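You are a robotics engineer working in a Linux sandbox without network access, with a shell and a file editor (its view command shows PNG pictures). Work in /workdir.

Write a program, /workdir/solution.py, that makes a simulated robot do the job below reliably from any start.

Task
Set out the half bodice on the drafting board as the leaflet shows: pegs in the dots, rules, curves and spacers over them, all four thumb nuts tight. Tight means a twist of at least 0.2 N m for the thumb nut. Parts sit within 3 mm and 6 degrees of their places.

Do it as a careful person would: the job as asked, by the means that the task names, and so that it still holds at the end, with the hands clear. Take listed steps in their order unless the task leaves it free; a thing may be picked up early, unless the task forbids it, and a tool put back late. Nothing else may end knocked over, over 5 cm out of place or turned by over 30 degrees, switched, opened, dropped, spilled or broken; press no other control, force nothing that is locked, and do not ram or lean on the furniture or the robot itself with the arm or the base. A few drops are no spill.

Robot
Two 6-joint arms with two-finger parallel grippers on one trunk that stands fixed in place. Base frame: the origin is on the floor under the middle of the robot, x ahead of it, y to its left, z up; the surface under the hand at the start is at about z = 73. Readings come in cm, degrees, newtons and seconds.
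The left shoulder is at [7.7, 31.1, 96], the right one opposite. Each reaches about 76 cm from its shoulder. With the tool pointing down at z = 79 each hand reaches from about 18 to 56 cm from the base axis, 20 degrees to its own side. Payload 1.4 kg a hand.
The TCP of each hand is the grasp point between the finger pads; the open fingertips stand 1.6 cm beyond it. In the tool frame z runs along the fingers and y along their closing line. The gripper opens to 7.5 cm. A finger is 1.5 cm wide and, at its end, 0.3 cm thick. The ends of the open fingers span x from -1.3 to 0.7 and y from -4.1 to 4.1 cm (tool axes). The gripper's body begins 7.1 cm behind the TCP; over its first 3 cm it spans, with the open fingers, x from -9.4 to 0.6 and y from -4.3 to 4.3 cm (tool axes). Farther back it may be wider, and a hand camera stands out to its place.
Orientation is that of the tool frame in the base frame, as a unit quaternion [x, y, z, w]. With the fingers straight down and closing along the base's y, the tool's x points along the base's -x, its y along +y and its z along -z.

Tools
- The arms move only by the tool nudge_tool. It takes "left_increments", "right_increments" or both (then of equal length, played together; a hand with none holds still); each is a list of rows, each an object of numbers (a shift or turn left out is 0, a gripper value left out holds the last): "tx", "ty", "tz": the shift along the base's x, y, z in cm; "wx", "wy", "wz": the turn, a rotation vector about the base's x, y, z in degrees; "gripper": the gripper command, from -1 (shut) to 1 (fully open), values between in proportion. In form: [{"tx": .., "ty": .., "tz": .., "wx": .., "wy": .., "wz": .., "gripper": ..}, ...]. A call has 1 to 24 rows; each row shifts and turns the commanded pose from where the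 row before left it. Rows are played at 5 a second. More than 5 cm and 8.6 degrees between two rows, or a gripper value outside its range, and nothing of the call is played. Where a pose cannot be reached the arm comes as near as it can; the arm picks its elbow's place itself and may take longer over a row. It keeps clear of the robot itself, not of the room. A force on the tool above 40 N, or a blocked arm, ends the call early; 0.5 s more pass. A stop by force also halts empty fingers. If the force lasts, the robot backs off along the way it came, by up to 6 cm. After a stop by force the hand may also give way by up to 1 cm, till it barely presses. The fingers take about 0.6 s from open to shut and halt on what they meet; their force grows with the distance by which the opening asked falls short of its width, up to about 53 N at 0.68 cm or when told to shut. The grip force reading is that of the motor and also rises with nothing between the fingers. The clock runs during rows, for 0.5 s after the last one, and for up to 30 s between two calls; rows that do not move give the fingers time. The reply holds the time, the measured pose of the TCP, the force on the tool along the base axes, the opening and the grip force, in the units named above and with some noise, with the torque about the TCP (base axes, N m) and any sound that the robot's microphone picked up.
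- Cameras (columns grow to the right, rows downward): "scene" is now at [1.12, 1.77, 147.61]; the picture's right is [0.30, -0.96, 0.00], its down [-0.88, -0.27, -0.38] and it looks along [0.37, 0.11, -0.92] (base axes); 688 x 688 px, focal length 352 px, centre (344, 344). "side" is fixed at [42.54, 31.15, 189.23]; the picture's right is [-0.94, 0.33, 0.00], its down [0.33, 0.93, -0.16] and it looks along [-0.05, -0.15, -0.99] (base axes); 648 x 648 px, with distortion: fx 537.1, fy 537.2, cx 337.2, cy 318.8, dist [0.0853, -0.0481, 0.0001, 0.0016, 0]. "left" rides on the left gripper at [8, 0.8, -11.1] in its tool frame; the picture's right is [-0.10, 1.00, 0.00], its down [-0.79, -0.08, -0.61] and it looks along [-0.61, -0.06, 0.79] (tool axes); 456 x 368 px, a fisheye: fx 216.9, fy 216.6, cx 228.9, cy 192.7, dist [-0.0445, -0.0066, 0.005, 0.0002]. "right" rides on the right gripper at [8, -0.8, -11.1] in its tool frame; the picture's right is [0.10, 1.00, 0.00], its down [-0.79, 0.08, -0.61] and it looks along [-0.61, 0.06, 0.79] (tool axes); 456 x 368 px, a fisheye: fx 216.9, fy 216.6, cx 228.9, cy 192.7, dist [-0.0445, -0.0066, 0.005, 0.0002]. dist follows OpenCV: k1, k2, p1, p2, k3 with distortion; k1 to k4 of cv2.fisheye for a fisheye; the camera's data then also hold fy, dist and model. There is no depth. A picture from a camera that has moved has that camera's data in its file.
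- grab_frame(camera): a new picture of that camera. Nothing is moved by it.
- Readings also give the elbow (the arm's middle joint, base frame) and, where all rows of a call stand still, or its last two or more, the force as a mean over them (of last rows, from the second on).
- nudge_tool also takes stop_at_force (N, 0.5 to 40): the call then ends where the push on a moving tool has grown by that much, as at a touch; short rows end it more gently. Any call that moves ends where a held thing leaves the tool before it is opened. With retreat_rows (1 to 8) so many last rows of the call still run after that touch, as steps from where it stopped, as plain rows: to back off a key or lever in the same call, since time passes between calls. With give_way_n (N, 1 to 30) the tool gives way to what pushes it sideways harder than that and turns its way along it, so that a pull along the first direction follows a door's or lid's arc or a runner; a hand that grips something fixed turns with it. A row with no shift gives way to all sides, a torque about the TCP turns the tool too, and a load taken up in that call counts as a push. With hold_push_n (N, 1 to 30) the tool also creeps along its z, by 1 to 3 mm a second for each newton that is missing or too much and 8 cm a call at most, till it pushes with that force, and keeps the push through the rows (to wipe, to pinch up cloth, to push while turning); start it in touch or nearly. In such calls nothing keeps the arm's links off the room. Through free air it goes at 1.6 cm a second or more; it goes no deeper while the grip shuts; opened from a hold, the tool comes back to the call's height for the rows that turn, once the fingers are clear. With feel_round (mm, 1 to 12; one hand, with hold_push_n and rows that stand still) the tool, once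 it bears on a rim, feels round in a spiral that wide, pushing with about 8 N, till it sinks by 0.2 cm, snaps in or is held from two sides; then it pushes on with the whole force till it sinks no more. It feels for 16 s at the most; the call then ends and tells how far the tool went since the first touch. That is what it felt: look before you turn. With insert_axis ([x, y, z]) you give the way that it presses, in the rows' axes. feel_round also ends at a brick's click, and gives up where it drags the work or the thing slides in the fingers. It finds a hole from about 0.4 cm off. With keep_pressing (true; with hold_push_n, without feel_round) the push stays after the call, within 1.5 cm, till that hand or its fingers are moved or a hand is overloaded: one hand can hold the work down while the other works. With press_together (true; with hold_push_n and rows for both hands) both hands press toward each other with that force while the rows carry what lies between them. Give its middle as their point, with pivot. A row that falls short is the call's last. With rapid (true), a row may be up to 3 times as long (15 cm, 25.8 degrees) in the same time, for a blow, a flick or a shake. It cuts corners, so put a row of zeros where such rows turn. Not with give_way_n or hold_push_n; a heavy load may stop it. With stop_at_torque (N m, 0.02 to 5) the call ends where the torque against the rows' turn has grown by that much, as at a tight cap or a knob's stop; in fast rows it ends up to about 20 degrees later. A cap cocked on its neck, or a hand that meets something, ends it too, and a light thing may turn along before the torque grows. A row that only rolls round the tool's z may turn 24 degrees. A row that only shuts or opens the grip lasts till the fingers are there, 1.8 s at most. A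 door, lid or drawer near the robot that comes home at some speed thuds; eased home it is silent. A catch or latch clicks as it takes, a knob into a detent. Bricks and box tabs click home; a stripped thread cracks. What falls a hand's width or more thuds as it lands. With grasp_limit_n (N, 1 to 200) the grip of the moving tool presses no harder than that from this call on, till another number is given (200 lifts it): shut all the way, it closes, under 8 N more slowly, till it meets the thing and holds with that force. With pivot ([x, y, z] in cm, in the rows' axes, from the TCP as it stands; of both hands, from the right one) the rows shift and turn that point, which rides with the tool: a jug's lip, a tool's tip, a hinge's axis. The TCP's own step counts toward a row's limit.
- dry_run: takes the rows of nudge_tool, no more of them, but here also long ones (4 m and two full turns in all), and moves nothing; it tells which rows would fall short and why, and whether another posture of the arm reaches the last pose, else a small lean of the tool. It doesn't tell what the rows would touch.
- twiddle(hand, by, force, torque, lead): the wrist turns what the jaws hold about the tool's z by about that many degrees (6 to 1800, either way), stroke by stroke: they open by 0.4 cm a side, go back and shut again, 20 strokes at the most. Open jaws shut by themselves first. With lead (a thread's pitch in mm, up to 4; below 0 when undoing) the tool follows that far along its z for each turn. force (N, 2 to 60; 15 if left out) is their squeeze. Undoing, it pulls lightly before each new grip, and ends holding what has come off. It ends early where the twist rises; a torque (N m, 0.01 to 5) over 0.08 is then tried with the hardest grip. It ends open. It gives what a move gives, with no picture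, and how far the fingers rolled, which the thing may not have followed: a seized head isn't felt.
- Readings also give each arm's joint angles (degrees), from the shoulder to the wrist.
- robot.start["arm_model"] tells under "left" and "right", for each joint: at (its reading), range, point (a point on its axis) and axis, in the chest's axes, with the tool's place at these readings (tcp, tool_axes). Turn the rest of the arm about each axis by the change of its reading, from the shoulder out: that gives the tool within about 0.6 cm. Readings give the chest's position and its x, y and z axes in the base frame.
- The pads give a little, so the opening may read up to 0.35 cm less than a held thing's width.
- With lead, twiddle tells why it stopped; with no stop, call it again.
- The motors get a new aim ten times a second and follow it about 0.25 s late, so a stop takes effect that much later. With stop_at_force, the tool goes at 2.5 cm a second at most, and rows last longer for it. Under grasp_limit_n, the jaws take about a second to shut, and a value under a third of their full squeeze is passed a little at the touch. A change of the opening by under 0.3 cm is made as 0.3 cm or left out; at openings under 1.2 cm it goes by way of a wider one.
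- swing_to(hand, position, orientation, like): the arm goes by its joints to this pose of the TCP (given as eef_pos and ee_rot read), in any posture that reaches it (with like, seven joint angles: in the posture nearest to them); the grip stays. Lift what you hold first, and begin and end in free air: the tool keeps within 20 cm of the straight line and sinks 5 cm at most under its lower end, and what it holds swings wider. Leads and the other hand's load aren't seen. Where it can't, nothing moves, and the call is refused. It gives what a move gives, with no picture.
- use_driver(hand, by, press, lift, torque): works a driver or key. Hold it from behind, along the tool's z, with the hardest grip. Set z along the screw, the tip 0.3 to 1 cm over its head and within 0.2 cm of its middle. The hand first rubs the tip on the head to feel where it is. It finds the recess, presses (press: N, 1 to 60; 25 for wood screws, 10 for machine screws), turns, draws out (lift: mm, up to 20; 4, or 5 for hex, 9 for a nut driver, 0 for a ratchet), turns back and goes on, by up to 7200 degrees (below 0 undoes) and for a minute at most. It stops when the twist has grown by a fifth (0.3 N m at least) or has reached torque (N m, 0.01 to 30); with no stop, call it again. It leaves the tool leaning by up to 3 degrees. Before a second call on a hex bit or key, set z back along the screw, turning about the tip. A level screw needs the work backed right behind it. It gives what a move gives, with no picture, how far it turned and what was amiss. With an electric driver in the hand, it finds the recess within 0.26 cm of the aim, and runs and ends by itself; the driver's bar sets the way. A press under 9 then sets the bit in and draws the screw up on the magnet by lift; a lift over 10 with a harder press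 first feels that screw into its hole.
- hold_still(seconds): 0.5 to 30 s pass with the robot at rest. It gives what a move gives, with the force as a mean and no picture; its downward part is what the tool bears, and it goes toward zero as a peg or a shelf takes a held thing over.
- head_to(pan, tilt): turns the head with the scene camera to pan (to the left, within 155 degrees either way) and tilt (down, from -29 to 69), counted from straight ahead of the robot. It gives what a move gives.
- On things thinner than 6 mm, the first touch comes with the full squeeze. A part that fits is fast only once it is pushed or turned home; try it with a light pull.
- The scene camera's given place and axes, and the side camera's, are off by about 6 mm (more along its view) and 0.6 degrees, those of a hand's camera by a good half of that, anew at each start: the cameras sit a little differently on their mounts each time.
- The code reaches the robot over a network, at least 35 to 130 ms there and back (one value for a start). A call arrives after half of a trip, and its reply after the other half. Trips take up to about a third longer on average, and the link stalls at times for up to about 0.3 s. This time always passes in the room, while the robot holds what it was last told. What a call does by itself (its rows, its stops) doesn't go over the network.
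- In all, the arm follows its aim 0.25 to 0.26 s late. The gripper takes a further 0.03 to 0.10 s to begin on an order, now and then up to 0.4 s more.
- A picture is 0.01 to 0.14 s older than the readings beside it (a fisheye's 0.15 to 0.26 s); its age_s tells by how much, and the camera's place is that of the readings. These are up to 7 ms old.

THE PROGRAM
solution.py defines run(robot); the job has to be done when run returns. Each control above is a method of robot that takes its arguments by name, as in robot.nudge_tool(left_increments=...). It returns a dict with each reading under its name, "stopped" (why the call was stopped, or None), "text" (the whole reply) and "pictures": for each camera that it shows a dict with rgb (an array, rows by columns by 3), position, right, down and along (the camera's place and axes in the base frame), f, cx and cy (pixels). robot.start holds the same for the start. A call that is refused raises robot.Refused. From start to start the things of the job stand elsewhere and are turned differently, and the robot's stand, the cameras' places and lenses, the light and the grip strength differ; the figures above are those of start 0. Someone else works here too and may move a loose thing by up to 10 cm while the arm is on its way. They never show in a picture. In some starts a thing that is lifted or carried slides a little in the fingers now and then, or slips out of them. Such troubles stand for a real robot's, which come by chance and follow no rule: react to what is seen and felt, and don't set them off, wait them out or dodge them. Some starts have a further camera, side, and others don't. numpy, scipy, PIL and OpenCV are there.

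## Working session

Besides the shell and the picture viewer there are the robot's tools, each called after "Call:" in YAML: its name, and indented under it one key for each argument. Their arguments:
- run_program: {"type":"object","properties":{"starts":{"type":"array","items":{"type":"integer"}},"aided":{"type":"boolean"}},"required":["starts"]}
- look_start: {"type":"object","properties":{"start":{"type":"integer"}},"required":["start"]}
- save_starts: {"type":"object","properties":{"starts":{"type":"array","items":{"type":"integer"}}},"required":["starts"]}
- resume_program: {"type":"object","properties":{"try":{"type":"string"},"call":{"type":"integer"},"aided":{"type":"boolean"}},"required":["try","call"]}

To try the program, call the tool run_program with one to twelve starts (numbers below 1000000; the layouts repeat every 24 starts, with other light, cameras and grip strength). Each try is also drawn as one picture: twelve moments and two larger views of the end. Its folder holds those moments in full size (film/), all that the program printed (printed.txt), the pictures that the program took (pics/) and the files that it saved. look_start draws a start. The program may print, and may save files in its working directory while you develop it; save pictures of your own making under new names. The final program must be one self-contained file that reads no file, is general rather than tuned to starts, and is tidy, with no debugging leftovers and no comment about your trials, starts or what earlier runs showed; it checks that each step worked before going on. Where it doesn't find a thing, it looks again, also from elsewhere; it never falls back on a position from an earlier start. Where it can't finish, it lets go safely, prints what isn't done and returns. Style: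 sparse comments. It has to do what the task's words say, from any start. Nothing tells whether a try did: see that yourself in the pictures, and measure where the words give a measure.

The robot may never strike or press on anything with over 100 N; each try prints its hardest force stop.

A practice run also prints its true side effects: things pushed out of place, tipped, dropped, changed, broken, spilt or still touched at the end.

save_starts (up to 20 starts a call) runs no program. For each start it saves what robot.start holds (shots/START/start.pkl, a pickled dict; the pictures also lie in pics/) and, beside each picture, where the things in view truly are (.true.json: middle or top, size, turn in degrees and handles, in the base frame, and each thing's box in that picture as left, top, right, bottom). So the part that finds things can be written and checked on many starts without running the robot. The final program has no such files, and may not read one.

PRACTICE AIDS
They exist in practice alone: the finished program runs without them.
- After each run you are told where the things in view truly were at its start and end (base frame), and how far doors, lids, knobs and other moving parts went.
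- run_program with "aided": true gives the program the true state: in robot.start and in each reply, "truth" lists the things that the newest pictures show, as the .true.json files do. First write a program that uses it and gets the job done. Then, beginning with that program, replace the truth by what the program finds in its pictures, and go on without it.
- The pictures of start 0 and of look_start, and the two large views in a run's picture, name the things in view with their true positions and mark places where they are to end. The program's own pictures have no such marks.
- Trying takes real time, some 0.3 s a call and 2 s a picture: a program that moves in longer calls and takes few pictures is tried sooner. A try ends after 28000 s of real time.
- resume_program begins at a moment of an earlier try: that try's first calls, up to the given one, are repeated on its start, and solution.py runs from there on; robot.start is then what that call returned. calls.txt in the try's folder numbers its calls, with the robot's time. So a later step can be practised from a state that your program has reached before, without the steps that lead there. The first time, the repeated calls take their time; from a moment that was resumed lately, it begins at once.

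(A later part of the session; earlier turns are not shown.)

```bash
cd /workdir && cat src/d_pic.py
```

```text
# ---------------------------------------------------------------- seeing

def summits(score, size, least):
    """Where the highest local peaks of a map lie, the best first."""
    peaks = np.argwhere((score == cv2.dilate(score, np.ones((size, size)))) & (score > least))
    return sorted(map(tuple, peaks), key=lambda p: -score[p])[:16]


class Picture:
    def __init__(self, data):
        self.rgb = data["rgb"].astype(np.float32)
        self.balance(self.rgb.reshape(-1, 3))
        self.f = np.array([data["f"], data.get("fy", data["f"])])
        self.c = np.array([data["cx"], data["cy"]])
        self.fisheye = np.array(data["dist"]) if data.get("model") == "fisheye" else None
        axes = Rotation.from_matrix(np.c_[data["right"], data["down"], data["along"]]).as_matrix()
        self.place = pose(axes, data["position"])
        self.open = np.zeros(self.grey.shape, np.uint8)
        self.open[4:-4, 4:-4] = 1
        if self.fisheye is not None:
            v, u = np.indices(self.grey.shape)
            self.open[np.hypot(u - self.c[0], v - self.c[1]) > 1.02 * self.f[0]] = 0

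    def balance(self, samples):
        """Take out the colour cast, given pixels that are mostly grey."""
        lit = samples[(samples.mean(1) > 30) & (samples.max(1) < 250)]
        if len(lit):
            self.rgb = self.rgb / np.median(lit / lit.mean(1, keepdims=True), 0)
        self.grey = self.rgb.mean(2)

    def bend(self, t):
        k, s = self.fisheye, t * t
        return 1 + s * (k[0] + s * (k[1] + s * (k[2] + s * k[3])))

    def project(self, X):
        if self.fisheye is None:
            return X[..., :2] / np.maximum(X[..., 2:], 1.0) * self.f + self.c
        r = np.hypot(X[..., 0], X[..., 1]) + 1e-9
        t = np.minimum(np.arctan2(r, X[..., 2]), 1.5)
        return X[..., :2] * (t * self.bend(t) / r)[..., None] * self.f + self.c

    def pixel(self, X):
        return self.project(apply(inv(self.place), X))

    @staticmethod
    def sample(image, uv):
        uv = np.atleast_2d(uv).astype(np.float32)
        return cv2.remap(image, uv.reshape(len(uv), -1, 2), None, cv2.INTER_LINEAR).reshape(uv.shape[:-1] + image.shape[2:])

    def span(self, length, z):
        """About how many pixels a length at height z covers."""
        return int(length * self.f[0] / (self.place[2, 3] - z)) | 1

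    def shows(self, X):
        return self.sample(self.open, self.pixel(X)) > 0

    def hide_hull(self, X, grow=3):
        hull = cv2.convexHull(np.rint(self.pixel(X)).astype(np.int32))
        cv2.fillConvexPoly(self.open, hull, 0)
        cv2.polylines(self.open, [hull], True, 0, 2 * grow)

    def colour(self, hue, pure=False):
        """How much of this hue each pixel holds; greys give 0. With pure, shading and neighbouring hues are left out."""
        a, b = self.rgb @ np.float32([0.707, -0.707, 0]), self.rgb @ np.float32([0.408, 0.408, -0.816])
        c, s = float(np.cos(rad(hue))), float(np.sin(rad(hue)))
        along, across = a * c + b * s, b * c - a * s
        if not pure:
            return np.maximum(along - 0.7 * np.abs(across), 0)
        below, above = (float(np.tan(rad(gap))) for gap in HUE_GAPS[hue])
        return np.maximum(along - np.maximum(across / above, -across / below), 0) / (self.grey + 15)

    def patches(self, hue, size):
        """Near 1 where this hue is at its strongest within size pixels, 0 where it is missing."""
        amount = self.colour(hue, True)
        return amount / (cv2.dilate(cv2.blur(amount, (3, 3)), np.ones((size, size))) + 0.04)

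    def dark_marks(self, size):
        closed = cv2.morphologyEx(self.grey, cv2.MORPH_CLOSE, np.ones((size, size)))
        return (closed - self.grey) / (closed + 20)

    def contrast(self):
        level = np.log(self.grey + 20)
        return np.clip(level - cv2.GaussianBlur(level, (0, 0), 3), -0.15, 0.15)

    def search(self, layers, z, area, yaws, step=0.3):
        """Slide weighted point patterns over the plane at height z. Gives the best score and pose at each place."""
        half = int(max(norm(X[:, :2], axis=1).max() for _, X, _ in layers) / step) + 2
        xs, ys = (np.arange(lo - half * step, hi + half * step, step) for lo, hi in area)
        uv = self.pixel(vec(xs[:, None], ys, z))
        seen = self.sample(self.open, uv)
        view = np.dstack([cv2.GaussianBlur(self.sample(image, uv) * seen, (0, 0), 0.7) for image, _, _ in layers])
        best = None
        for yaw in yaws:
            pattern = np.zeros((2 * half + 1, 2 * half + 1, len(layers)), np.float32)
            for k, (_, X, weights) in enumerate(layers):
                i, j = np.rint(X @ about(2, yaw)[:2].T / step + half).astype(int).T
                np.add.at(pattern, (i, j, k), weights)
            score = cv2.matchTemplate(view, pattern, cv2.TM_CCORR)
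            if best is None:
                best, turn = score, np.full(score.shape, yaw)
            turn[score > best] = yaw
            best = np.maximum(best, score)
        return [(best[i, j], flat(xs[i + half], ys[j + half], z, turn[i, j])) for i, j in summits(best, 7, -np.inf)]

    def edge_axes(self, T, X, D):
        """The pixels of an outline, and there the ways along it and outward."""
        uv = self.pixel(apply(T, X))
        t = unit(self.pixel(apply(T, X + 0.01 * D)) - uv)
        return uv, t, t[:, ::-1] * (-1, 1)

    def trace(self, image, T, X, D, reach, least, ridge=False, own=None):
        """Look across an outline for where image falls outward, for a dark line, or for any change in a colour image.

        With own, only places count where that falls outward too.
        """
        keep = self.shows(apply(T, X)) if len(X) else np.zeros(0, bool)
        X, D = X[keep], D[keep]
        if not len(X):
            return X, X[:, :2], X[:, :2], np.zeros(0, bool)
        uv, t, n = self.edge_axes(T, X, D)
        s = np.arange(-reach - 3, reach + 3.01, 0.25)
        m = len(s) - 24

        def across(values):
            profile = sum(self.sample(values, (uv + k * t)[:, None] + s[:, None] * n[:, None]) for k in (-1, 0, 1)) / 3
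            return lambda k: profile[:, 12 + k:12 + k + m]

        at = across(image)
        if ridge:
            high, low = np.minimum(at(-10), at(10)), (at(-2) + at(0) + at(2)) / 3
            score = at(-8) + at(8) - at(-2) - at(2)
        elif image.ndim == 3:
            high, low = norm(at(-6) - at(6), axis=2), 0
            score = norm(at(-3) + at(-1) - at(1) - at(3), axis=2)
        else:
            high, low = at(-6), at(6)
            score = at(-4) + at(-2) - at(2) - at(4)
        good = high - low > least[0] + least[1] * np.maximum(high, low)
        if own is not None:
            at = across(own)
            good &= at(-8) > 1.3 * at(8) + 0.03
        good[:, 1:-1] &= (score[:, 1:-1] >= score[:, :-2]) & (score[:, 1:-1] >= score[:, 2:])
        good[:, [0, -1]] = False
        i, j = np.arange(len(X)), np.argmax(good * score / (1 + (s[12:-12] / reach) ** 2), 1).clip(1, m - 2)
        a, b, c = score[i, j - 1], score[i, j], score[i, j + 1]
        off = s[12 + j] + 0.25 * np.clip((a - c) / (2 * (a - 2 * b + c) - 1e-6), -0.5, 0.5)
        return X, uv + off[:, None] * n, n, good[i, j]

    def fit(self, start, frame, doubt, edges, reaches):
        """Move a model from start till its edges lie on the picture's.

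        doubt: how far it may turn about and shift along the axes of frame. Gives the pose, the share of the
        visible edge points that agree, and their number.
        """
        T, total, prior = start, np.zeros(6), 1 / np.square(doubt)
        for reach in reaches:
            X, U, n, found = joined(edges(T, reach))
            if found.sum() < 6:
                return start, 0.0, 0
            for _ in range(3):
                P = apply(T, X)
                uv = self.pixel(P)
                r = np.sum((uv - U) * n, 1)
                G = np.stack([np.sum((self.pixel(P + 1e-3 * e) - uv) * n, 1) * 1e3 for e in frame[:3, :3].T], 1)
                J = np.c_[np.cross(apply(inv(frame), P), G), G]
                w = found / (1 + (r / (0.4 * reach)) ** 2) ** 2 / (0.45 * reach) ** 2
                H = J.T @ (J * w[:, None]) + np.diag(prior)
                total -= np.linalg.solve(H, J.T @ (w * r) + prior * total)
                T = frame @ pose(rot(total[:3]), total[3:]) @ inv(frame) @ start
        agree = found & (np.abs(r) < 0.8)
        return T, agree.mean(), int(agree.sum())

    def fit_board(self, start, frame, doubt, reaches):
        white = self.rgb.min(2)

        def edges(T, reach):
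            eye = apply(inv(T), self.place[:3, 3])
            X, D = BOARD_RIM
            sheer = np.sum((eye - X) * np.cross(D, UP), 1) < 0
            return [self.trace(white, T, *LINES, reach, (4, 0.1), ridge=True),
                    self.trace(white, T, DOT_RIMS[0], -DOT_RIMS[1], min(reach, 3), (8, 0.25)),
                    self.trace(white, T, X[sheer], D[sheer], reach, (4, 0.1))]

        return self.fit(start, frame, doubt, edges, reaches)

    def fit_part(self, shape, start, frame, doubt, reaches, floor=0):
        own = None if shape is SPACER else self.colour(shape.hue, True)

        def edges(T, reach):
            eye = apply(inv(T), self.place[:3, 3])
            X, D = shape.silhouette(eye)
            shown = apply(T, X)[:, 2] > floor
            X, D = X[shown], D[shown]
            if shape is SPACER:
                return [self.trace(self.grey, T, X, -D, min(reach, 2.5), (5, 0.1)),
                        self.trace(self.grey, T, *shape.wall_top(eye), min(reach, 2), (12, 0.25)),
                        self.trace(self.rgb, T, *shape.hole_rims(), min(reach, 2), (12, 0))]
            if reach > 3:
                return [self.trace(own, T, X, D, reach, (0.04, 0.25))]
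            holes = [] if shape is PEG else [self.trace(self.rgb, T, *shape.hole_rims(), reach, (12, 0))]
            return [self.trace(self.rgb, T, X, D, reach, (10, 0), own=own)] + holes

        return self.fit(start, frame, doubt, edges, reaches)

    def find_board(self, yaws):
        X, D = BOARD_RIM
        out = 0.6 * np.cross(D, UP)
        marks = np.vstack([LINES[0], np.repeat(list(PINS.values()), 8, 0)])
        layers = [(self.dark_marks(7), marks, 3 / len(marks)),
                  (4 * self.contrast(), np.vstack([X - out, X + out]), np.repeat([1, -1], len(X)) / len(X))]
        return self.search(layers, TOP, ((18, 58), (-20, 50)), yaws)[0][1]

    def aim_at_board(self, board):
        """Turn the camera by a few degrees so that the board's lines fall on dark lines of the picture."""
        dark = (self.dark_marks(7) > 0.2) & (cv2.dilate(self.grey, np.ones((5, 5))) > 90) & (self.open > 0)
        nearness = np.exp(-cv2.distanceTransform((~dark).astype(np.uint8), cv2.DIST_L2, 3) ** 2 / 18)
        turns = rot(rad(grid(np.arange(-9, 9.1, 0.75), np.arange(-9, 9.1, 0.75), np.arange(-6, 7, 2))))
        P = apply(inv(self.place) @ board, LINES[0][::2])
        score = self.sample(nearness, self.project(P @ turns)).sum(1)
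        self.place = self.place @ pose(turns[score.argmax()])

    def fingertip(self, tool, opening, side):
        """The pixel of a finger's front corner, where it stands against something bright."""
        tip, root = self.pixel(apply(tool, [fingertip(opening, side), (0.2, side * (opening / 2 + 0.3), -1.3)]))
        way = unit(tip - root)
        along, across = np.arange(-22, 14, 0.25), np.arange(-14, 14, 0.25)
        uv = tip + along[:, None, None] * way + across[:, None] * way[::-1] * (-1, 1)
        patch = self.sample(self.grey, uv)
        dark, bright = np.percentile(patch[:24], 10), np.median(patch[-60:])
        labels = cv2.connectedComponents((patch < (dark + bright) / 2).astype(np.uint8))[1]
        finger = labels == np.bincount(labels[:8].ravel(), labels[:8].ravel() > 0).argmax()
        end = np.flatnonzero(finger.any(1))[-1]
        if bright < 1.8 * dark or not 30 < end < len(along) - 4 or finger[end - 6].sum() > 28:
            return None
        return uv[end, 0] + (np.nonzero(finger[end - 8:end + 1])[1].mean() * (uv[0, 1] - uv[0, 0]))


def fingertip(opening, side):
    return vec(0.62, side * (opening / 2 + 0.1), 1.55)
```

```bash
cd /workdir && cat src/e_arm.py
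```

```text
# ---------------------------------------------------------------- moving

# What the readings miss: joint offsets, sag under gravity, the foot's lean and place, the camera's mount.
USUAL_ERRORS = np.r_[np.zeros(6), 0.006, 0.018, 0.14, np.zeros(11)]
DOWN = np.eye(6)[1]
ERROR_SPREAD = np.r_[rad([0.8, 1, 1.2, 3, 1.5, 3]), 0.004, 0.012, 0.07, rad([0.4, 0.7]), 1.5, 1, 0.7, rad([0.35] * 3), 0.3, 0.3, 0.6]


class Arm:
    """One arm: its readings, a calibrated model of where it truly is, and aims that take up its joints' friction."""

    def __init__(self, robot, hand):
        self.robot, self.hand = robot, hand
        start = robot.start
        self.side = 1 if hand == "left" else -1
        self.foot = np.array(start["arm_model"][hand]["point"][0]) * (1, 1, 0) + start["chest position"]
        self.q = np.zeros(6)
        self.read(start)
        self.aim = self.reading
        self.given_mount = inv(self.reading) @ Picture(start["pictures"][hand]).place
        self.set_errors(USUAL_ERRORS)
        self.bias, self.wrist_lag = np.zeros(6), FRICTION.copy()
        self.parked = self.astray = False
        self.load = self.gripped = self.origin = None

    def read(self, reply):
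        h, s = self.hand, -self.side
        self.reply = reply
        self.opening = reply[h + "_gripper_width"]
        self.reading = pose(Rotation.from_quat(reply[h + "_ee_rot"]).as_matrix(), reply[h + "_eef_pos"])
        q = rad((np.array(reply[h + "_joint angles"])[[0, 1, 3, 4, 5, 6]] - (0, 0, 0, 0, 90, 0)) * (s, 1, 1, 1, s, s))
        J = jacobian(q, np.zeros((1, 3)))[0]
        miss = self.reading[:3, 3] - self.foot - chain(q)[2][:3, 3]
        q += J.T @ np.linalg.solve(J @ J.T + 100 * np.eye(3), miss)
        self.q = np.clip(self.q, q - BACKLASH, q + BACKLASH)

    def set_errors(self, x):
        self.errors = x
        self.stand = pose(rot([x[9], x[10], 0]), self.foot + x[11:14])
        self.mount = self.given_mount @ pose(rot(x[14:17]), x[17:20])

    def sag(self, q):
        axes, places, T = chain(q)
        shoulder, elbow, wrist = (places[..., j, :] for j in (1, 2, 3))
        masses = [(shoulder + elbow) / 2, elbow, wrist, T[..., :3, 3] - 11 * T[..., :3, 2] - 4 * T[..., :3, 0]]
        out = self.errors[:6] + 0 * q
        for j, weights in ((1, (1.0, 0.8, 1.1, 0.9)), (2, (0, 0, 1.1, 0.9)), (3, (0, 0, 0, 0.9))):
            lever = sum(w * (m - places[..., j, :]) for w, m in zip(weights, masses))
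            out[..., j] += self.errors[5 + j] * np.sum(np.cross(UP, lever) * axes[..., j, :], -1) / 100
        return out

    def true(self, q):
        return self.stand @ chain(q + self.sag(q))[2]

    def solve(self, T, rounds=3):
        q = exact = unchain(inv(self.stand) @ T)
        for _ in range(rounds):
            q = exact - self.sag(q)
        return q

    @property
    def tool(self):
        return self.true(self.q)

    def calibrate(self, views, board, board_doubt):
        """Fit the errors to views of the board and of the fingertips, some of them in touch with the board.

        Gives the board's pose and how many views agree.
        """
        Q, seen = np.array([v.q for v in views]), np.array([v.board for v in views])
        tips = [(fingertip(v.opening, side), uv) for v in views for side, uv in v.tips if uv is not None]
        usual = np.r_[USUAL_ERRORS, board[:2, 3], yaw_of(board)]
        spread = np.r_[ERROR_SPREAD, board_doubt, board_doubt, board_doubt / 80]

        def misses(x):
            self.set_errors(x[:-3])
            D = inv(self.true(Q) @ self.mount) @ flat(x[-3], x[-2], TOP, x[-1]) @ inv(seen)
            at_tips = [(views[0].project(apply(inv(self.mount), X)) - uv) / 0.5 for X, uv in tips]
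            touches = [lowest_corner(inv(self.mount @ v.board), v.opening) / 0.04 for v in views if v.touching]
            return np.concatenate([D[:, :3, 3].ravel() / 0.05, deg(rotvec(D[:, :3, :3])).ravel() / 0.1, *at_tips, touches])

        def costs(z):
            m = misses(usual + z * spread)
            drift = (self.true(Q) - chain(Q)[2])[:, :3, 3].mean(0) - self.foot
            return np.r_[np.sign(m) * 2 * np.sqrt(np.log1p(m * m / 4)), z, drift / 0.5]

        x = usual + spread * least_squares(costs, (np.r_[self.errors, usual[-3:]] - usual) / spread).x
        agree = norm(misses(x)[:3 * len(views)].reshape(-1, 3), axis=1) < 4
        return flat(x[-3], x[-2], TOP, x[-1]), agree.sum()

    def send(self, aims, opening=None, regrip=None, **options):
        """Play joint aims; with regrip the jaws open that wide for them and shut again. False if the robot stopped on the way."""
        rows, stride = [], 3 if options.get("rapid") else 1
        for A in shift(self.foot) @ chain(np.asarray(aims))[2]:
            step = np.r_[A[:3, 3] - self.aim[:3, 3], deg(rotvec(A[:3, :3] @ self.aim[:3, :3].T))]
            n = int(max(norm(step[:3]) / 4.9, norm(step[3:]) / 8.5) / stride) + 1
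            step = np.round(step / n, 2)
            rows += [dict(zip(("tx", "ty", "tz", "wx", "wy", "wz"), map(float, step))) for _ in range(n)]
            self.aim = pose(rot(n * rad(step[3:])) @ self.aim[:3, :3], self.aim[:3, 3] + n * step[:3])
        if opening is not None:
            rows[0]["gripper"] = float(np.clip(opening / 3.75 - 1, -1, 1))
        if regrip is not None:
            rows = [{"gripper": regrip / 3.75 - 1}, *rows, {"gripper": -1.0}]
        for k in range(0, len(rows), 24):
            reply = self.robot.nudge_tool(**{self.hand + "_increments": rows[k:k + 24]}, **options)
            cut_short = bool(reply["stopped"]) or "out of reach" in reply["text"]
            if cut_short:
                note("SHORT", k, len(rows), [l for l in reply["text"].split("\n") if not l.startswith(("left_", "right_", "chest", "head", "time"))], deg(self.q).round())  #D
                break
        self.read(reply)
        if cut_short:
            self.aim, self.astray = self.reading, True
        return not cut_short

    def find_aim(self):
        """After a call was cut short the commanded pose is only roughly known: set it anew."""
        goal = lift(0.5) @ self.reading
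        try:
            self.read(self.robot.swing_to(hand=self.hand, position=goal[:3, 3].tolist(),
                                          orientation=Rotation.from_matrix(goal[:3, :3]).as_quat().tolist()))
            self.aim, self.astray = goal, False
        except self.robot.Refused:
            pass

    def follow(self, path, rest=2, free=True, **options):
        """Play joint targets, each aim leading its joint by the friction in the direction it travels."""
        at, run, aims = self.q, np.zeros(6), []
        for q in path:
            step = np.where(np.abs(q - at) > rad(0.06), q - at, 0)
            at, run = at + step, np.where(step * run < 0, 0, run) + step
            aims.append(q + self.bias + np.sign(run) * FRICTION)
            self.q = np.clip(self.q, q - rad(0.7), q + rad(0.7))
        done = self.send(aims + aims[-1:] * rest, **options)
        if done and rest and free:
            self.bias += 0.5 * (np.abs(run) > rad(1.2)) * np.clip(path[-1] - self.q, -rad(0.8), rad(0.8))
            self.bias = self.bias.clip(-rad(2), rad(2))
        return done

    def line(self, T, speed=2.0, **options):
        A = self.tool
        span = max(norm(T[:3, 3] - A[:3, 3]), deg(norm(rotvec(T[:3, :3] @ A[:3, :3].T))) / 3) / speed
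        return self.follow(self.solve(between(A, T, eased(int(1.5 * span) + 2))), **options)

    def hold(self, rows=2, **options):
        """Stand still with the aims in the middle of the friction."""
        return self.send([self.q + self.bias] * rows, **options)

    def raised(self, T, gap, points):
        """The pose from which the shoulder alone lowers points of the tool's frame by gap, so that the tool comes to T."""
        q = self.solve(T)
        return self.true(q + DOWN * gap / jacobian(q, points)[:, 2, 1].mean())

    def arc_misses(self, q, points, targets):
        """By how much points of the tool's frame would pass their targets if the shoulder alone lowered them."""
        for _ in range(2):
            way = jacobian(q, points)[:, :, 1]
            off = apply(self.true(q), points) - targets
            turn = -off[:, 2:] / way[:, 2:]
            q = q + DOWN * turn.mean()
        return (off + way * turn)[:, :2]

    def wrist_step(self, points, targets):
        """The wrist's turns that mend those misses, how far each moves the points, and how far all together do."""
        miss = self.arc_misses(self.q, points, targets).ravel()
        J = np.stack([self.arc_misses(self.q + 1e-3 * e, points, targets).ravel() - miss for e in np.eye(6)[3:]], 1) * 1e3
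        step = -np.linalg.solve(J.T @ J + np.diag([1, 1, 1 if len(points) > 1 else 1e4]), J.T @ miss)
        return step, norm((J * step).reshape(-1, 2, 3), axis=1).max(0), norm((J @ step).reshape(-1, 2), axis=1).max()

    def trim(self, points, targets, within):
        """Mend the misses by the wrist. A joint sticks under a small step, so it backs off and lands anew till it is right."""
        for _ in range(12):
            step, effects, miss = self.wrist_step(points, targets)
            if miss < within or np.abs(step).max() > rad(2):
                break
            moving = np.r_[0, 0, 0, effects >= min(0.65 * within, effects.max())]
            goal = self.q + moving * np.r_[0, 0, 0, step]
            back, home = goal + self.bias - moving * (FRICTION + rad(2.2)), goal + self.bias + moving * self.wrist_lag
            self.q = self.q - moving * rad(3)
            self.send([back, back, home, home, home])
            self.wrist_lag += 0.3 * moving * np.clip(goal - self.q, -rad(0.5), rad(0.5))

    def dip(self, point, z, force=4.0):
        """Lower a point of the tool's frame to height z by the shoulder alone, pressing lightly. Gives its height."""
        lever = -jacobian(self.q, [point])[0, 2, 1]
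        spare = force * lever / STIFFNESS[1]
        height = apply(self.tool, point)[2]
        for _ in range(6):
            turn = max(min((height - z) / lever, spare + 0.4 / lever), spare)
            self.follow(self.q + np.outer((0.4, 0.7, 1), DOWN * turn), rest=1, free=False)
            before, height = height, apply(self.tool, point)[2]
            if height < z + 0.15 or height > before - 0.07:
                break
        return height

    def touch(self, z):
        """Set the fingertips down lightly on a surface at about height z. Gives how far over z they stop."""
        corners = finger_points(self.opening, FINGER[:1])
        corner = corners[apply(self.tool, corners)[:, 2].argmin()]
        return self.dip(corner, z - 0.8, force=2.5) - z

    def rock(self, point, sideways, down=3.0):
        """Press a point of the tool's frame down, and push it to and fro with the wrist in four directions."""
        J = jacobian(self.q, [point])[0]
        ways = apply(flat(0, 0, 0, yaw_of(self.tool)), [(1, 0, 0), (0, 1, 0), (0.7, 0.7, 0), (-0.7, 0.7, 0)])
        forces = sideways * np.array([0.6, 1, 0.3, -0.3, -1, -0.6])[:, None] * ways[:, None] - down * UP
        leads = forces.reshape(-1, 3) @ J / STIFFNESS
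        self.send(self.q + self.bias + leads + np.sign(leads) * FRICTION * (0, 1, 0, 1, 1, 1))

    def look(self):
        picture = Picture(self.robot.grab_frame(camera=self.hand)["pictures"][self.hand])
        tool = self.tool
        picture.q, picture.opening, picture.place = self.q, self.opening, tool @ self.mount
        picture.whole = picture.open.copy()
        for side in (-1, 1):
            for k in (0, 4, 6):
                picture.hide_hull(apply(tool, finger_points(self.opening, FINGER[k:k + (5 if k == 0 else 3)], [side])), 2)
        picture.hide_hull(apply(tool, np.vstack([HOUSING * (1, 1.3, 1), grid((-8, 0), (-4, 4), (-20,))])))
        return picture
```

```bash
cd /workdir && cat src/f_table.py src/g_plan.py
```

```text
# ---------------------------------------------------------------- what stands where

WORK_AREA = ((14, 82), (-55, 84))
LEAFLET = box(6.0, 22.0) + (5.2, 0, 0)
LEAFLET_TOP = TABLE + 36
CARRY = TOP + 6.0


class Thing:
    def __init__(self, name, shape, pose=None):
        self.name, self.shape, self.pose = name, shape, pose
        self.lifted, self.place = False, None
        self.turned, self.spared, self.tight = 0.0, 0, False


class Relief:
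    """Heights of everything on the table, also widened by some margins."""
    STEP, CORNER, MARGINS = 0.2, np.array([-30.0, -90.0]), (0.2, 0.4, 0.6, 1.2)

    def __init__(self, solids):
        z = np.full((650, 1000), TABLE, np.float32)
        for outline, top in sorted(solids, key=lambda solid: solid[1]):
            cells = np.rint(((outline[:, :2] - self.CORNER) / self.STEP - 0.5)[:, ::-1] * 16).astype(np.int32)
            cv2.fillPoly(z, [cells], float(top), shift=4)
        sizes = [2 * round(m / self.STEP) - 1 for m in self.MARGINS]
        self.maps = [cv2.dilate(z, cv2.getStructuringElement(cv2.MORPH_ELLIPSE, (s, s))) for s in sizes]

    def depth(self, X, level):
        """How deep the deepest of each set of points lies in something."""
        cell = ((X[..., :2] - self.CORNER) / self.STEP).astype(int)
        return (self.maps[level][cell[..., 0].clip(0, 649), cell[..., 1].clip(0, 999)] - X[..., 2]).max(-1)

    def crowding(self, T, opening):
        """What it costs to have the hand at each of the poses T; infinite where it would touch something."""
        tips, roots = apply(T, finger_points(opening, FINGER[:5])), apply(T, finger_points(opening, FINGER[5:]))
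        body = apply(T, BODY)
        hit = (self.depth(tips, 0) > 0.25) | (self.depth(roots, 2) > -0.2) | (self.depth(body, 2) > -0.5)
        tight = 4.0 * (self.depth(tips, 1) > 0.25) + 1.5 * (self.depth(tips, 2) > 0.25)
        tight += 2.0 * (self.depth(roots, 3) > -0.5) + 2.0 * (self.depth(body, 3) > -1.5)
        room = off_plate(np.concatenate([roots, body], -2))
        return np.where(hit | (room < 0.3), np.inf, tight + 4 * np.maximum(1.8 - room, 0) ** 2)


def off_plate(X, under=-np.inf):
    """How far each set of points keeps from the plate that the arms stand on."""
    x, y, z = np.moveaxis(X, -1, 0)
    return np.where(z > under, np.max([x - PLATE_X, np.abs(y) - PLATE_Y, z - PLATE_Z[1]], 0), np.inf).min(-1)


def hide_thing(picture, shape, T, margin=0.3):
    X = apply(T, shape.core)
    sizes = 1.2 * picture.f[0] * (shape.width / 2 + margin) / norm(X - picture.place[:3, 3], axis=1)
    for uv, size in zip(np.rint(picture.pixel(X)).astype(int), sizes):
        cv2.circle(picture.open, uv.tolist(), int(size) + 2, 0, -1)


def hide_prism(picture, outline, low, high):
    X = resample(outline, 2.0)[0] * (1, 1, 0)
    picture.hide_hull(np.vstack([X + low * UP, X + high * UP]), 1)


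def band(X, D, inside, outside):
    """Points just inside an outline, which count for it, and just outside, which count against it."""
    out = np.cross(D, UP)
    return np.vstack([X - inside * out, X + outside * out]), np.repeat([1, -1], len(X)) / len(X)


def find_slabs(picture, shape, area, z):
    """Scores and poses of where such a rule or curve may lie at height z, the best first."""
    X, weights = band(shape.outline, shape.ways, 0.45, 0.7)
    layers = [(np.minimum(picture.patches(shape.hue, picture.span(5, z)) / 0.6, 1) - 0.5, X, weights)]
    yaws = rad(np.arange(0, 180 if shape.reversible or shape.lopsided else 360, 3))
    return [(score, levelled(T, z)) for score, T in picture.search(layers, z + 0.7 * THICK, area, yaws) if score > 0.3]


def find_discs(picture, shape, area, z):
    """The same for a nut or a spacer, which has to stand out from the ground on nearly all sides."""
    step, radius = 0.15, shape.width / 2
    xs, ys = (np.arange(lo - 3, hi + 3, step) for lo, hi in area)
    uv = picture.pixel(vec(xs[:, None], ys, z + 0.6 * shape.height))
    if shape is SPACER:
        image = -np.log(picture.rgb.max(2) + 10) - 0.5 * np.ptp(picture.rgb, axis=2) / (picture.grey + 15)
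    else:
        image = picture.patches(GOLD, picture.span(5, z))
    view, seen = cv2.GaussianBlur(picture.sample(image, uv), (0, 0), 1.3), picture.sample(picture.open, uv) > 0
    steps = []
    for way in ring(0, 1, 16)[0][:, :2]:
        inner, outer = (-np.rint(way * r / step).astype(int) for r in (0.62 * radius, radius + 0.75))
        steps.append((np.roll(view, inner, (0, 1)) - np.roll(view, outer, (0, 1))) * np.roll(seen, inner, (0, 1)))
    score = cv2.GaussianBlur(np.sort(np.minimum(steps, 0.7), 0)[2:8].mean(0), (0, 0), 1)[20:-20, 20:-20]
    return [(score[i, j], shift((xs[i + 20], ys[j + 20], z))) for i, j in summits(score, 21, 0.15)]


def find_leaflet(picture, board):
    y = np.arange(-25, 25.1, 0.5)
    weights = np.where(np.abs(y) < 21.3, 1.0, -1.0) / len(y)
    layers = [(picture.contrast(), np.vstack([vec(0.5, y, 0), vec(-0.7, y, 0)]), np.r_[weights, -weights])]
    return picture.search(layers, TABLE, ((board[0, 3] + 19, 78), (-20, 50)), rad(np.arange(-24, 25, 1.5)))[0][1]


def find_rack(picture):
    X, weights = band(*resample(RACK, 0.4), 0.6, 1.3)
    layers = [(np.minimum(picture.colour(WOOD, True) / 0.13, 1) - 0.5, X, weights)]
    score, T = picture.search(layers, RACK_TOP - 0.6, WORK_AREA, rad(np.arange(0, 180, 2)))[0]
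    return levelled(T, TABLE) if score > 0.35 else None


def polar(arm, T):
    """A tool pose as reach, heading, height, yaw from that heading, tilt and roll."""
    x, y, z = T[:3, 3] - arm.foot * (1, 1, 0)
    heading = np.arctan2(y, x)
    yaw, pitch, roll = Rotation.from_matrix(T[:3, :3] @ about(1, np.pi)).as_euler("ZYX")
    return np.array([np.hypot(x, y), heading, z, wrap(yaw - heading), -pitch, roll])


def from_polar(arm, c):
    r, heading, z, yaw, tilt, roll = np.moveaxis(np.asarray(c, float), -1, 0)
    R = about(2, heading + yaw) @ about(1, -tilt) @ about(0, roll) @ about(1, np.pi)
    return pose(R, vec(r * np.cos(heading), r * np.sin(heading), z) + arm.foot * (1, 1, 0))


class Table:
    """The robot's knowledge of the table, and its ways of moving and looking over it."""

    def __init__(self, robot):
        self.robot = robot
        self.arms = [Arm(robot, "left"), Arm(robot, "right")]
        self.board = self.leaflet = self.rack = None
        self.scene_error = np.eye(4)
        self.things = []

    def relief(self, without=None):
        solids = []
        if self.board is not None:
            solids += [(apply(self.board, BOARD), TOP), (apply(self.leaflet, LEAFLET), LEAFLET_TOP)]
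            solids += [(apply(self.board, PEG.outline + STUDS[s]), TOP + STUD_HEIGHT[s]) for s in STUDS]
        if self.rack is not None:
            solids.append((apply(self.rack, RACK), RACK_TOP))
        for thing in self.things:
            if thing is not without and thing.pose is not None:
                X = apply(thing.pose, thing.shape.outline + thing.shape.height * UP)
                solids.append((X, X[:, 2].max()))
        return Relief(solids)

    def travel(self, arm, T, opening=None):
        """Swing round the arm's foot to T, drawing in or rising where something is in the way."""
        for other in self.arms:
            if other is not arm and not other.parked and not arm.parked is None:
                self.park(other)
        arm.parked = False
        if arm.astray:
            arm.find_aim()
        a, b = polar(arm, arm.tool), polar(arm, T)
        relief = self.relief(arm.load and arm.load[0])
        fingers = finger_points(max(arm.opening, opening or 0), FINGER[::2])
        carried = fingers[:1] if arm.load is None else apply(arm.load[1], arm.load[0].shape.outline[::3])
        t = np.linspace(0, 1, 41)[:, None]
        hump = np.minimum(1, 4 * np.minimum(t, 1 - t))
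        options = []
        for inward, upward in ((0, 0), (0, 3), (4, 1), (-4, 1), (8, 2), (0, 8), (-8, 4), (14, 4), (8, 10), (20, 8)):
            s = t if inward == upward == 0 else np.clip(1.3 * t - 0.15, 0, 1)
            path = from_polar(arm, a + s * (b - a) + np.sin(hump * np.pi / 2) * (-inward, 0, upward, 0, 0, 0))
            hand, load = apply(path, np.vstack([fingers, BODY])), apply(path, carried)
            faults = np.maximum(-slack(arm.solve(path, 1)), 0) + np.maximum(relief.depth(hand, 3) + 1.0, 0)
            faults += np.maximum(relief.depth(load, 3) + 1.0, 0)
            faults += np.maximum(1.2 - np.minimum(off_plate(hand), off_plate(load, PLATE_Z[0] - 1.3)), 0)
            options.append((faults[2:-2].sum() + 0.01 * len(options), path))
            if options[-1][0] < 0.2:
                break
        q = arm.solve(min(options, key=lambda option: option[0])[1])
        strides = np.abs(deg(np.diff(q, axis=0))) / (4.5, 4.5, 6, 6, 6, 7)
        s = np.r_[0, np.cumsum(strides.max(1) + 1e-6)]
        at = s[-1] * eased(int(1.4 * s[-1]) + 3)
        if not arm.follow(np.stack([np.interp(at, s, joint) for joint in q.T], 1), opening=opening):
            raise Trouble(f"the {arm.hand} arm was stopped on its way: {arm.reply['stopped']}")

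    def park(self, arm):
        arm.parked = None
        self.travel(arm, from_polar(arm, (29, arm.side * rad(85), 97, 0, 0, 0)))
        arm.parked = True

    def scene(self):
        for arm in self.arms:
            if not arm.parked:
                self.park(arm)
        picture = Picture(self.robot.grab_frame(camera="scene")["pictures"]["scene"])
        picture.place = picture.place @ self.scene_error
        u, v = picture.pixel(grid(range(22, 58), range(-35, 65), [TABLE])).astype(int).clip(0, len(picture.grey) - 1).T
        picture.balance(picture.rgb[v, u])
        hide_prism(picture, box(PLATE_X, PLATE_Y), *PLATE_Z)
        return picture

    def hide_known(self, picture, without=None, only_placed=False):
        for thing in self.things:
            if thing is not without and thing.pose is not None and (thing.place is not None or not only_placed):
                hide_thing(picture, thing.shape, thing.pose)

    def see_board(self, picture, wide=False):
        """The board's pose as this hand picture shows it, and how many edge points agree; None if it is not made out."""
        camera = picture.place
        frame = shift(camera[:3, 3] + 14 * camera[:3, 2])
        doubt, reaches = np.r_[[rad(0.3)] * 3, 0.4, 0.4, 0.15], (7, 4, 2, 1.5)
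        if wide:
            picture.aim_at_board(self.board)
            doubt, reaches = np.r_[[rad(4)] * 3, 2, 2, 2], (10, 8, 6, 4, 2, 1.5)
        T, share, count = picture.fit_board(self.board, frame, doubt, reaches)
        T, picture.place = camera @ inv(picture.place) @ T, camera
        picture.quality = share, count  #D
        enough = count > 90 and share > 0.6 if wide else count > 11 and share > 0.5
        return T if enough else None, count

    def board_in_view(self, arm, T):
        """How much of the board's drawing the hand camera sees from each of the tool poses T."""
        X = apply(inv(T @ arm.mount) @ self.board, LINES[0][::4])
        uv = Picture(self.robot.start["pictures"][arm.hand]).project(X)
        return ((norm(uv - (228, 140), axis=-1) < 170) & (np.abs(uv[..., 1] - 110) < 100) & (norm(X, axis=-1) < 38)).mean(1)

    def viewpoints(self, arm, count):
        """Poses, as unlike as can be, from which the hand camera sees much of the board."""
        n, rng = 6000, np.random.default_rng(0)
        T = from_polar(arm, rng.uniform((22, -1.1, 84, -1.8, -0.25, 0), (60, 1.3, 91, 1.8, 0.65, 0), (n, 6)))
        q, seen, hand = arm.solve(T, 1), self.board_in_view(arm, T), apply(T, BODY)
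        free = (slack(q) > 4) & (self.relief().depth(hand + (4, 0, 0), 3) < -6) & (hand[..., 0].min(1) > PLATE_X + 1)
        good = np.flatnonzero(free & (seen >= min(0.5, np.sort(seen[free])[-60])))
        chosen = [good[np.argmax(seen[good] + 0.02 * T[good, 2, 3] - 0.2 * np.abs(q[good, 5]))]]
        spread = q[good] * (1, 2, 1, 2, 2, 1)
        while len(chosen) < count:
            gaps = norm(spread[:, None] - q[chosen] * (1, 2, 1, 2, 2, 1), axis=2).min(1)
            chosen.append(good[gaps.argmax()])
        return T[chosen]

    def touching_poses(self, arm):
        """Two poses with the fingertips on the bare board and much of its drawing in view."""
        x, y, yaw = grid(np.arange(-16, 20, 3), np.arange(-9, 13, 3), rad(np.arange(0, 360, 20))).T
        T = self.board @ flat(x, y, 0, yaw) @ hand_over(rad(10))
        costs = pose_costs(arm, self.relief(), T, 4.0) - 8 * self.board_in_view(arm, T)
        first = T[costs.argmin()]
        return first, T[(costs + 10 * (norm((T - first)[:, :3, 3], axis=1) < 5)).argmin()]

    def view_board(self, arm, touching=False):
        view = arm.look()
        seen, _ = self.see_board(view, wide=True)
        if seen is None:
            return []
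        view.board, view.touching = inv(view.place) @ seen, touching
        view.tips = [(side, view.fingertip(arm.tool, view.opening, side)) for side in (-1, 1) if not touching]
        return [view]

    def calibrate(self, arm, board_doubt):
        views, agree = [], 0
        for k, T in enumerate(self.viewpoints(arm, 18)):
            self.travel(arm, T, opening=(7.5, 2.5)[k % 2])
            arm.hold()
            views += self.view_board(arm)
            if views:
                board, agree = arm.calibrate(views, self.board, board_doubt)
            if agree >= 10:
                break
        if agree < 6:
            raise Trouble(f"the {arm.hand} hand's camera does not make out the board")
        given, self.board = self.board, board
        for T in self.touching_poses(arm):
            self.travel(arm, lift(6) @ T, opening=2.5)
            arm.line(lift(0.4) @ T)
            touching = abs(arm.touch(TOP)) < 0.55
            views += self.view_board(arm, touching)
            note("touch", touching, lowest_corner(arm.tool, arm.opening) - TOP, lowest_corner(inv(arm.mount @ views[-1].board), arm.opening), views[-1].quality)  #D
            arm.line(lift(6) @ T, rest=0)
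        self.board = arm.calibrate(views, given, board_doubt)[0]
        note("calibrated", [lowest_corner(inv(arm.mount @ v.board), v.opening).round(3) for v in views if v.touching], deg(arm.errors[:6]), arm.errors[17:])  #D

    def move_board(self, board):
        self.board = levelled(board, TOP)
        for thing in self.things:
            if thing.place is not None:
                thing.pose = self.board @ thing.place.pose

    def follow_board(self, picture):
        """Check in a head picture whether the board has been pushed. True if so."""
        everything = picture.open.copy()
        self.hide_known(picture, only_placed=True)
        doubt = (1e-4, 1e-4, 0.03, 0.5, 0.5, 1e-3)
        fits = [picture.fit_board(self.board, self.board, doubt, (4, 3, 2, 1.5))]
        picture.open = everything
        if fits[0][1] < 0.6:
            guess = picture.find_board(yaw_of(self.board) + rad(np.arange(-40, 41, 2)))
            fits += [picture.fit_board(start, start, doubt, (4, 3, 2, 1.5)) for start in (guess, self.board)]
            fits = fits[1:2] if fits[1][2] > 1.3 * fits[2][2] + 10 else fits[:0]
        note("follow", [f[1:] for f in fits], [norm(apply(f[0], BOARD) - apply(self.board, BOARD), axis=1).max() for f in fits])  #D
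        moved = bool(fits) and norm(apply(fits[0][0], BOARD) - apply(self.board, BOARD), axis=1).max() > 0.7
        if moved:
            self.move_board(fits[0][0])
        return moved

    def survey(self):
        """Find the board and the leaflet, calibrate both arms and the head camera on the board."""
        picture = self.scene()
        self.board = picture.find_board(rad(np.arange(0, 360, 2)))
        self.leaflet = find_leaflet(picture, self.board)
        doubt = (1e-4, 1e-4, 0.03, 0.5, 0.5, 1e-3)
        self.board = levelled(picture.fit_board(self.board, self.board, doubt, (4, 3, 2, 1.5))[0], TOP)
        self.calibrate(self.arms[0], 1.0)
        self.calibrate(self.arms[1], 0.02)
        doubt = np.r_[[rad(0.6)] * 3, 0.6, 0.6, 0.9]
        seen = picture.fit_board(self.board, picture.place, doubt, (8, 6, 4, 2, 1.5))[0]
        self.scene_error = inv(picture.place) @ self.board @ inv(seen) @ picture.place
        picture.place = picture.place @ self.scene_error
        self.leaflet = find_leaflet(picture, self.board)


# ---------------------------------------------------------------- choosing grips

TILTS = rad([-20, -10, 0, 10, 20, 28, 35, 42, 48])
NUT_HOLD = 0.55


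def hand_over(tilt):
    """The tool's pose with the fingertips on the ground and the pads around the origin."""
    R = pointing(0, tilt)
    middle = R @ (np.interp(deg(tilt), (-22, 0, 45), (TIP_BACK, 0, TIP_FRONT)), 0, TIP_Z)
    lowest = min((R @ (x, 0, TIP_Z))[2] for x in (TIP_FRONT, TIP_BACK))
    return pose(R, (-middle[0], 0, -lowest))


def grips(shape):
    """Tool poses in the part's frame, and what each costs."""
    hands = np.array([hand_over(tilt) for tilt in TILTS])
    costs = (deg(TILTS) / 22) ** 2 + 1.0 * (TILTS < 0)
    if shape.round:
        return lift(RACK_TOP - PEG_IN_RACK if shape is PEG else 0) @ hands, costs
    off_centre = norm(shape.spine, axis=1)
    bend = np.abs(np.gradient(np.unwrap(shape.headings))) / 0.5
    by_hole = norm(shape.spine[:, None] - shape.holes, axis=2).min(1)
    k = np.flatnonzero((off_centre < 7) & (bend < 0.25) & (by_hole > 0.9))[::2]
    ways = [0] if shape.reversible else [0, np.pi]
    spots = np.concatenate([flat(*shape.spine[k].T, shape.headings[k] + way) for way in ways])
    spot_costs = np.tile((off_centre[k] / 3) ** 2 + 5 * bend[k] + 0.5 * (by_hole[k] < 2), len(ways))
    return (spots[:, None] @ hands).reshape(-1, 4, 4), (spot_costs[:, None] + costs).ravel()


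def turns(shape):
    """The turns that leave the part looking the same."""
    return flat(0, 0, 0, rad(np.arange(0, 360, 10 if shape.round else 180 if shape.reversible else 360)))


def gape(shape):
    return shape.width + (1.6 if shape is PEG else 1.0)


def pose_costs(arm, relief, T, opening):
    """What it costs to come straight down to each of the poses T."""
    shape, T = T.shape[:-2], T.reshape(-1, 4, 4)
    costs = np.full(len(T), np.inf)
    k = np.flatnonzero(slack(arm.solve(T, 0)) > -8)
    if len(k):
        q = arm.solve(T[k], 2)
        high = lift(np.maximum(CARRY + 1.6 - T[k, 2, 3], 2)) @ T[k]
        over = arm.solve(high, 2)
        room, straight = np.minimum(slack(q), slack(over)), np.maximum(56 - deg(np.minimum(q, over)[:, 2]), 0) / 8
        k, q, room, straight = (a[room > 0] for a in (k, q, room, straight))
    if len(k):
        costs[k] = relief.crowding(T[k], opening) + 3 / (1 + room / 3) + straight + 0.3 * q[:, 5] ** 2 + 2 * q[:, 4] ** 2
    return costs.reshape(shape)


def grip_costs(arm, relief, shape, places, G, opening):
    """For each place of the part and each grip: the cost, and the part's pose turned to suit."""
    turned = places[..., None, :, :] @ turns(shape)
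    costs = pose_costs(arm, relief, turned[..., None, :, :] @ G, opening)
    return costs.min(-2), np.take_along_axis(turned, costs.argmin(-2)[..., None, None], -3)


def round_nut(seat, yaw, grip, height=NUT_HOLD):
    """The tool's pose round a nut that stands at that height over its seat."""
    return flat(*seat[:3, 3], yaw) @ lift(height) @ grip


def turning_room(arm, relief, seat, grip):
    """The longest row of yaws, clockwise, through which the hand can turn a nut."""
    x, y = seat[:2, 3] - arm.foot[:2]
    yaws = np.arctan2(y, x) + rad(np.arange(100, -101, -5))
    T = round_nut(seat, yaws, grip)
    free = np.isfinite(relief.crowding(T, gape(NUT))) & (off_plate(apply(T, BODY)) > 1.3)
    free &= np.minimum(slack(arm.solve(T)), slack(arm.solve(lift(2) @ T))) > 4
    return max((row[good] for row, good in zip(*(np.split(a, np.flatnonzero(~free)) for a in (yaws, free)))), key=len)


def put_costs(arm, relief, shape, goal, G):
    """The same for the goal. A rule may lean on its pins so that the hand clears the plate; a nut needs room to turn."""
    if shape is NUT:
        rooms = [turning_room(arm, relief, goal, grip) for grip in G]
        ends = np.array([flat(*goal[:3, 3], yaws[max(len(yaws) // 2 - 6, 0)] if len(yaws) else 0) for yaws in rooms])
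        strokes = np.array([40 / len(yaws) if len(yaws) > 6 else np.inf for yaws in rooms])
        return strokes + (deg(TILTS) / 8) ** 2 + pose_costs(arm, relief, ends @ G, gape(NUT)), ends
    leans = np.zeros(1) if shape.round else np.array([0, -4, 4, -7, 7])
    first, axis = shape.holes[0], unit(shape.holes[-1] - shape.holes[0])
    goals = goal @ shift(first) @ pose(rot(np.outer(rad(leans), axis))) @ shift(-first)
    costs, ends = grip_costs(arm, relief, shape, goals, G, shape.width + 0.7)
    costs += (leans[:, None] / 4) ** 2 + (deg(np.arccos(-G[:, 2, 2].clip(-1, 1))) / 22) ** 2
    return costs.min(0), ends[costs.argmin(0), np.arange(len(G))]


class Leg:
    """One move of a part: the arm, the tool's pose in the part's frame, the part's pose at both ends.

    It seats the part, lays it down for a new grip ("relay") or drags it with a fingertip to where it can be gripped.
    """

    def __init__(self, kind, cost, arm, grip, start, end):
        self.kind, self.cost, self.arm, self.grip, self.start, self.end = kind, cost, arm, grip, start, end


def resting_places(board, relief, shape):
    """Bare spots of the board where a part can be laid down for a new grip."""
    yaws = [0] if shape.round else rad(np.arange(0, 180 if shape.reversible else 360, 22.5))
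    x, y, yaw = grid(np.arange(-15, 20, 2.5), np.arange(-6, 10, 2.5), yaws).T
    places = board @ flat(x, y, 0, yaw)
    return places[relief.depth(apply(places, np.vstack([shape.outline[::2], shape.holes])), 3) < 0.1]


def plan(arms, relief, board, thing, goal):
    """The first leg of the cheapest way to bring a thing to goal, directly or by way of the board."""
    shape = thing.shape
    G, own = grips(shape)
    picks = {arm: grip_costs(arm, relief, shape, thing.pose, G, gape(shape)) for arm in arms}
    puts = {arm: put_costs(arm, relief, shape, goal, G) for arm in arms}
    legs = []
    for arm in arms:
        costs = own + picks[arm][0] + puts[arm][0]
        k = costs.argmin()
        legs.append(Leg("seat", costs[k], arm, G[k], picks[arm][1][k], puts[arm][1][k]))
    if shape is not PEG and min(leg.cost for leg in legs) > 8:
        places = resting_places(board, relief, shape)
        onward = np.full(len(places), 60.0)
        for arm in arms:
            costs = own + puts[arm][0]
            k = promising(costs, G)
            if len(k) and len(places):
                onward = np.minimum(onward, (costs[k] + grip_costs(arm, relief, shape, places, G[k], gape(shape))[0]).min(1))
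        keep = np.argsort(onward + 0.1 * norm(places[:, :3, 3] - board[:3, 3], axis=1))[:200]
        for arm in arms:
            costs = own + picks[arm][0]
            k = promising(costs, G)
            if len(k) and len(keep):
                there, ends = grip_costs(arm, relief, shape, places[keep], G[k], gape(shape))
                total = 5 + costs[k] + there + onward[keep, None]
                i, j = np.unravel_index(total.argmin(), total.shape)
                legs.append(Leg("relay", total[i, j], arm, G[k[j]], picks[arm][1][k[j]], ends[i, j]))
    best, ease = min(legs, key=lambda leg: leg.cost), min((own + picks[arm][0]).min() for arm in arms)
    if shape is not PEG and (ease > 9 or np.isinf(best.cost)):
        drag = min(drags(arms, relief, thing), key=lambda leg: leg.cost, default=best)
        if drag.cost < ease + 3 or np.isinf(best.cost):
            best, drag.cost = drag, drag.cost + 20
    return best if np.isfinite(best.cost) else None


def drags(arms, relief, thing):
    """Ways to drag a thing over free ground, with the shut fingers' lowest corner on its top."""
    shape, start = thing.shape, thing.pose
    ways = np.concatenate([ring(0, length, 16)[0] for length in (3, 6, 9)])
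    swept = apply(shift(np.linspace(0.2, 1, 9)[:, None, None] * ways) @ start, shape.outline[::2])
    ways = ways[relief.depth(swept, 1).max(0) < 0.1]
    if not len(ways):
        return
    G, own = grips(shape)
    k = np.argsort(own)[:40]
    onward = np.min([own[k] + grip_costs(arm, relief, shape, shift(ways) @ start, G[k], gape(shape))[0] for arm in arms], (0, 2))
    best = np.argsort(onward + 0.1 * norm(ways, axis=1))[:12]
    ways, onward = ways[best], onward[best]
    yaw, lean, spin = rad(grid(np.arange(-90, 91, 15), (15, 25, 35, 43, 50, 56), np.arange(-75, 76, 25))).T
    top = apply(start, shape.spine[norm(shape.spine, axis=1).argmin()] + shape.height * UP)
    for arm in arms:
        R = pointing(np.arctan2(*(top - arm.foot)[1::-1]) + yaw, lean) @ about(2, spin)
        corners = apply(pose(R), finger_points(0, FINGER[:1]))
        weights = np.exp(-20 * corners[..., 2:])
        T = pose(R, top - (weights * corners).sum(1) / weights.sum(1))
        costs = pose_costs(arm, relief, T, 0) + (deg(lean) / 50) ** 2
        k = np.argsort(costs)[:30]
        on_the_way = pose_costs(arm, relief, shift(np.array([0.3, 0.65, 1])[:, None, None, None] * ways[:, None]) @ T[k], 0)
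        total = (costs[k] + on_the_way.mean(0)) / 2 + onward[:, None]
        i, j = np.unravel_index(total.argmin(), total.shape)
        yield Leg("drag", total[i, j], arm, inv(start) @ T[k[j]], start, shift(ways[i]) @ start)


def promising(costs, G):
    """The cheapest few grips, no two of them much alike."""
    chosen = []
    for k in np.argsort(costs)[:np.isfinite(costs).sum()]:
        if len(chosen) < 8 and all(norm(G[k, :3, 3] - G[j, :3, 3]) / 2 + norm(G[k, :3, :3] - G[j, :3, :3]) * 2.5 > 1 for j in chosen):
            chosen.append(k)
    return np.array(chosen, int)
```

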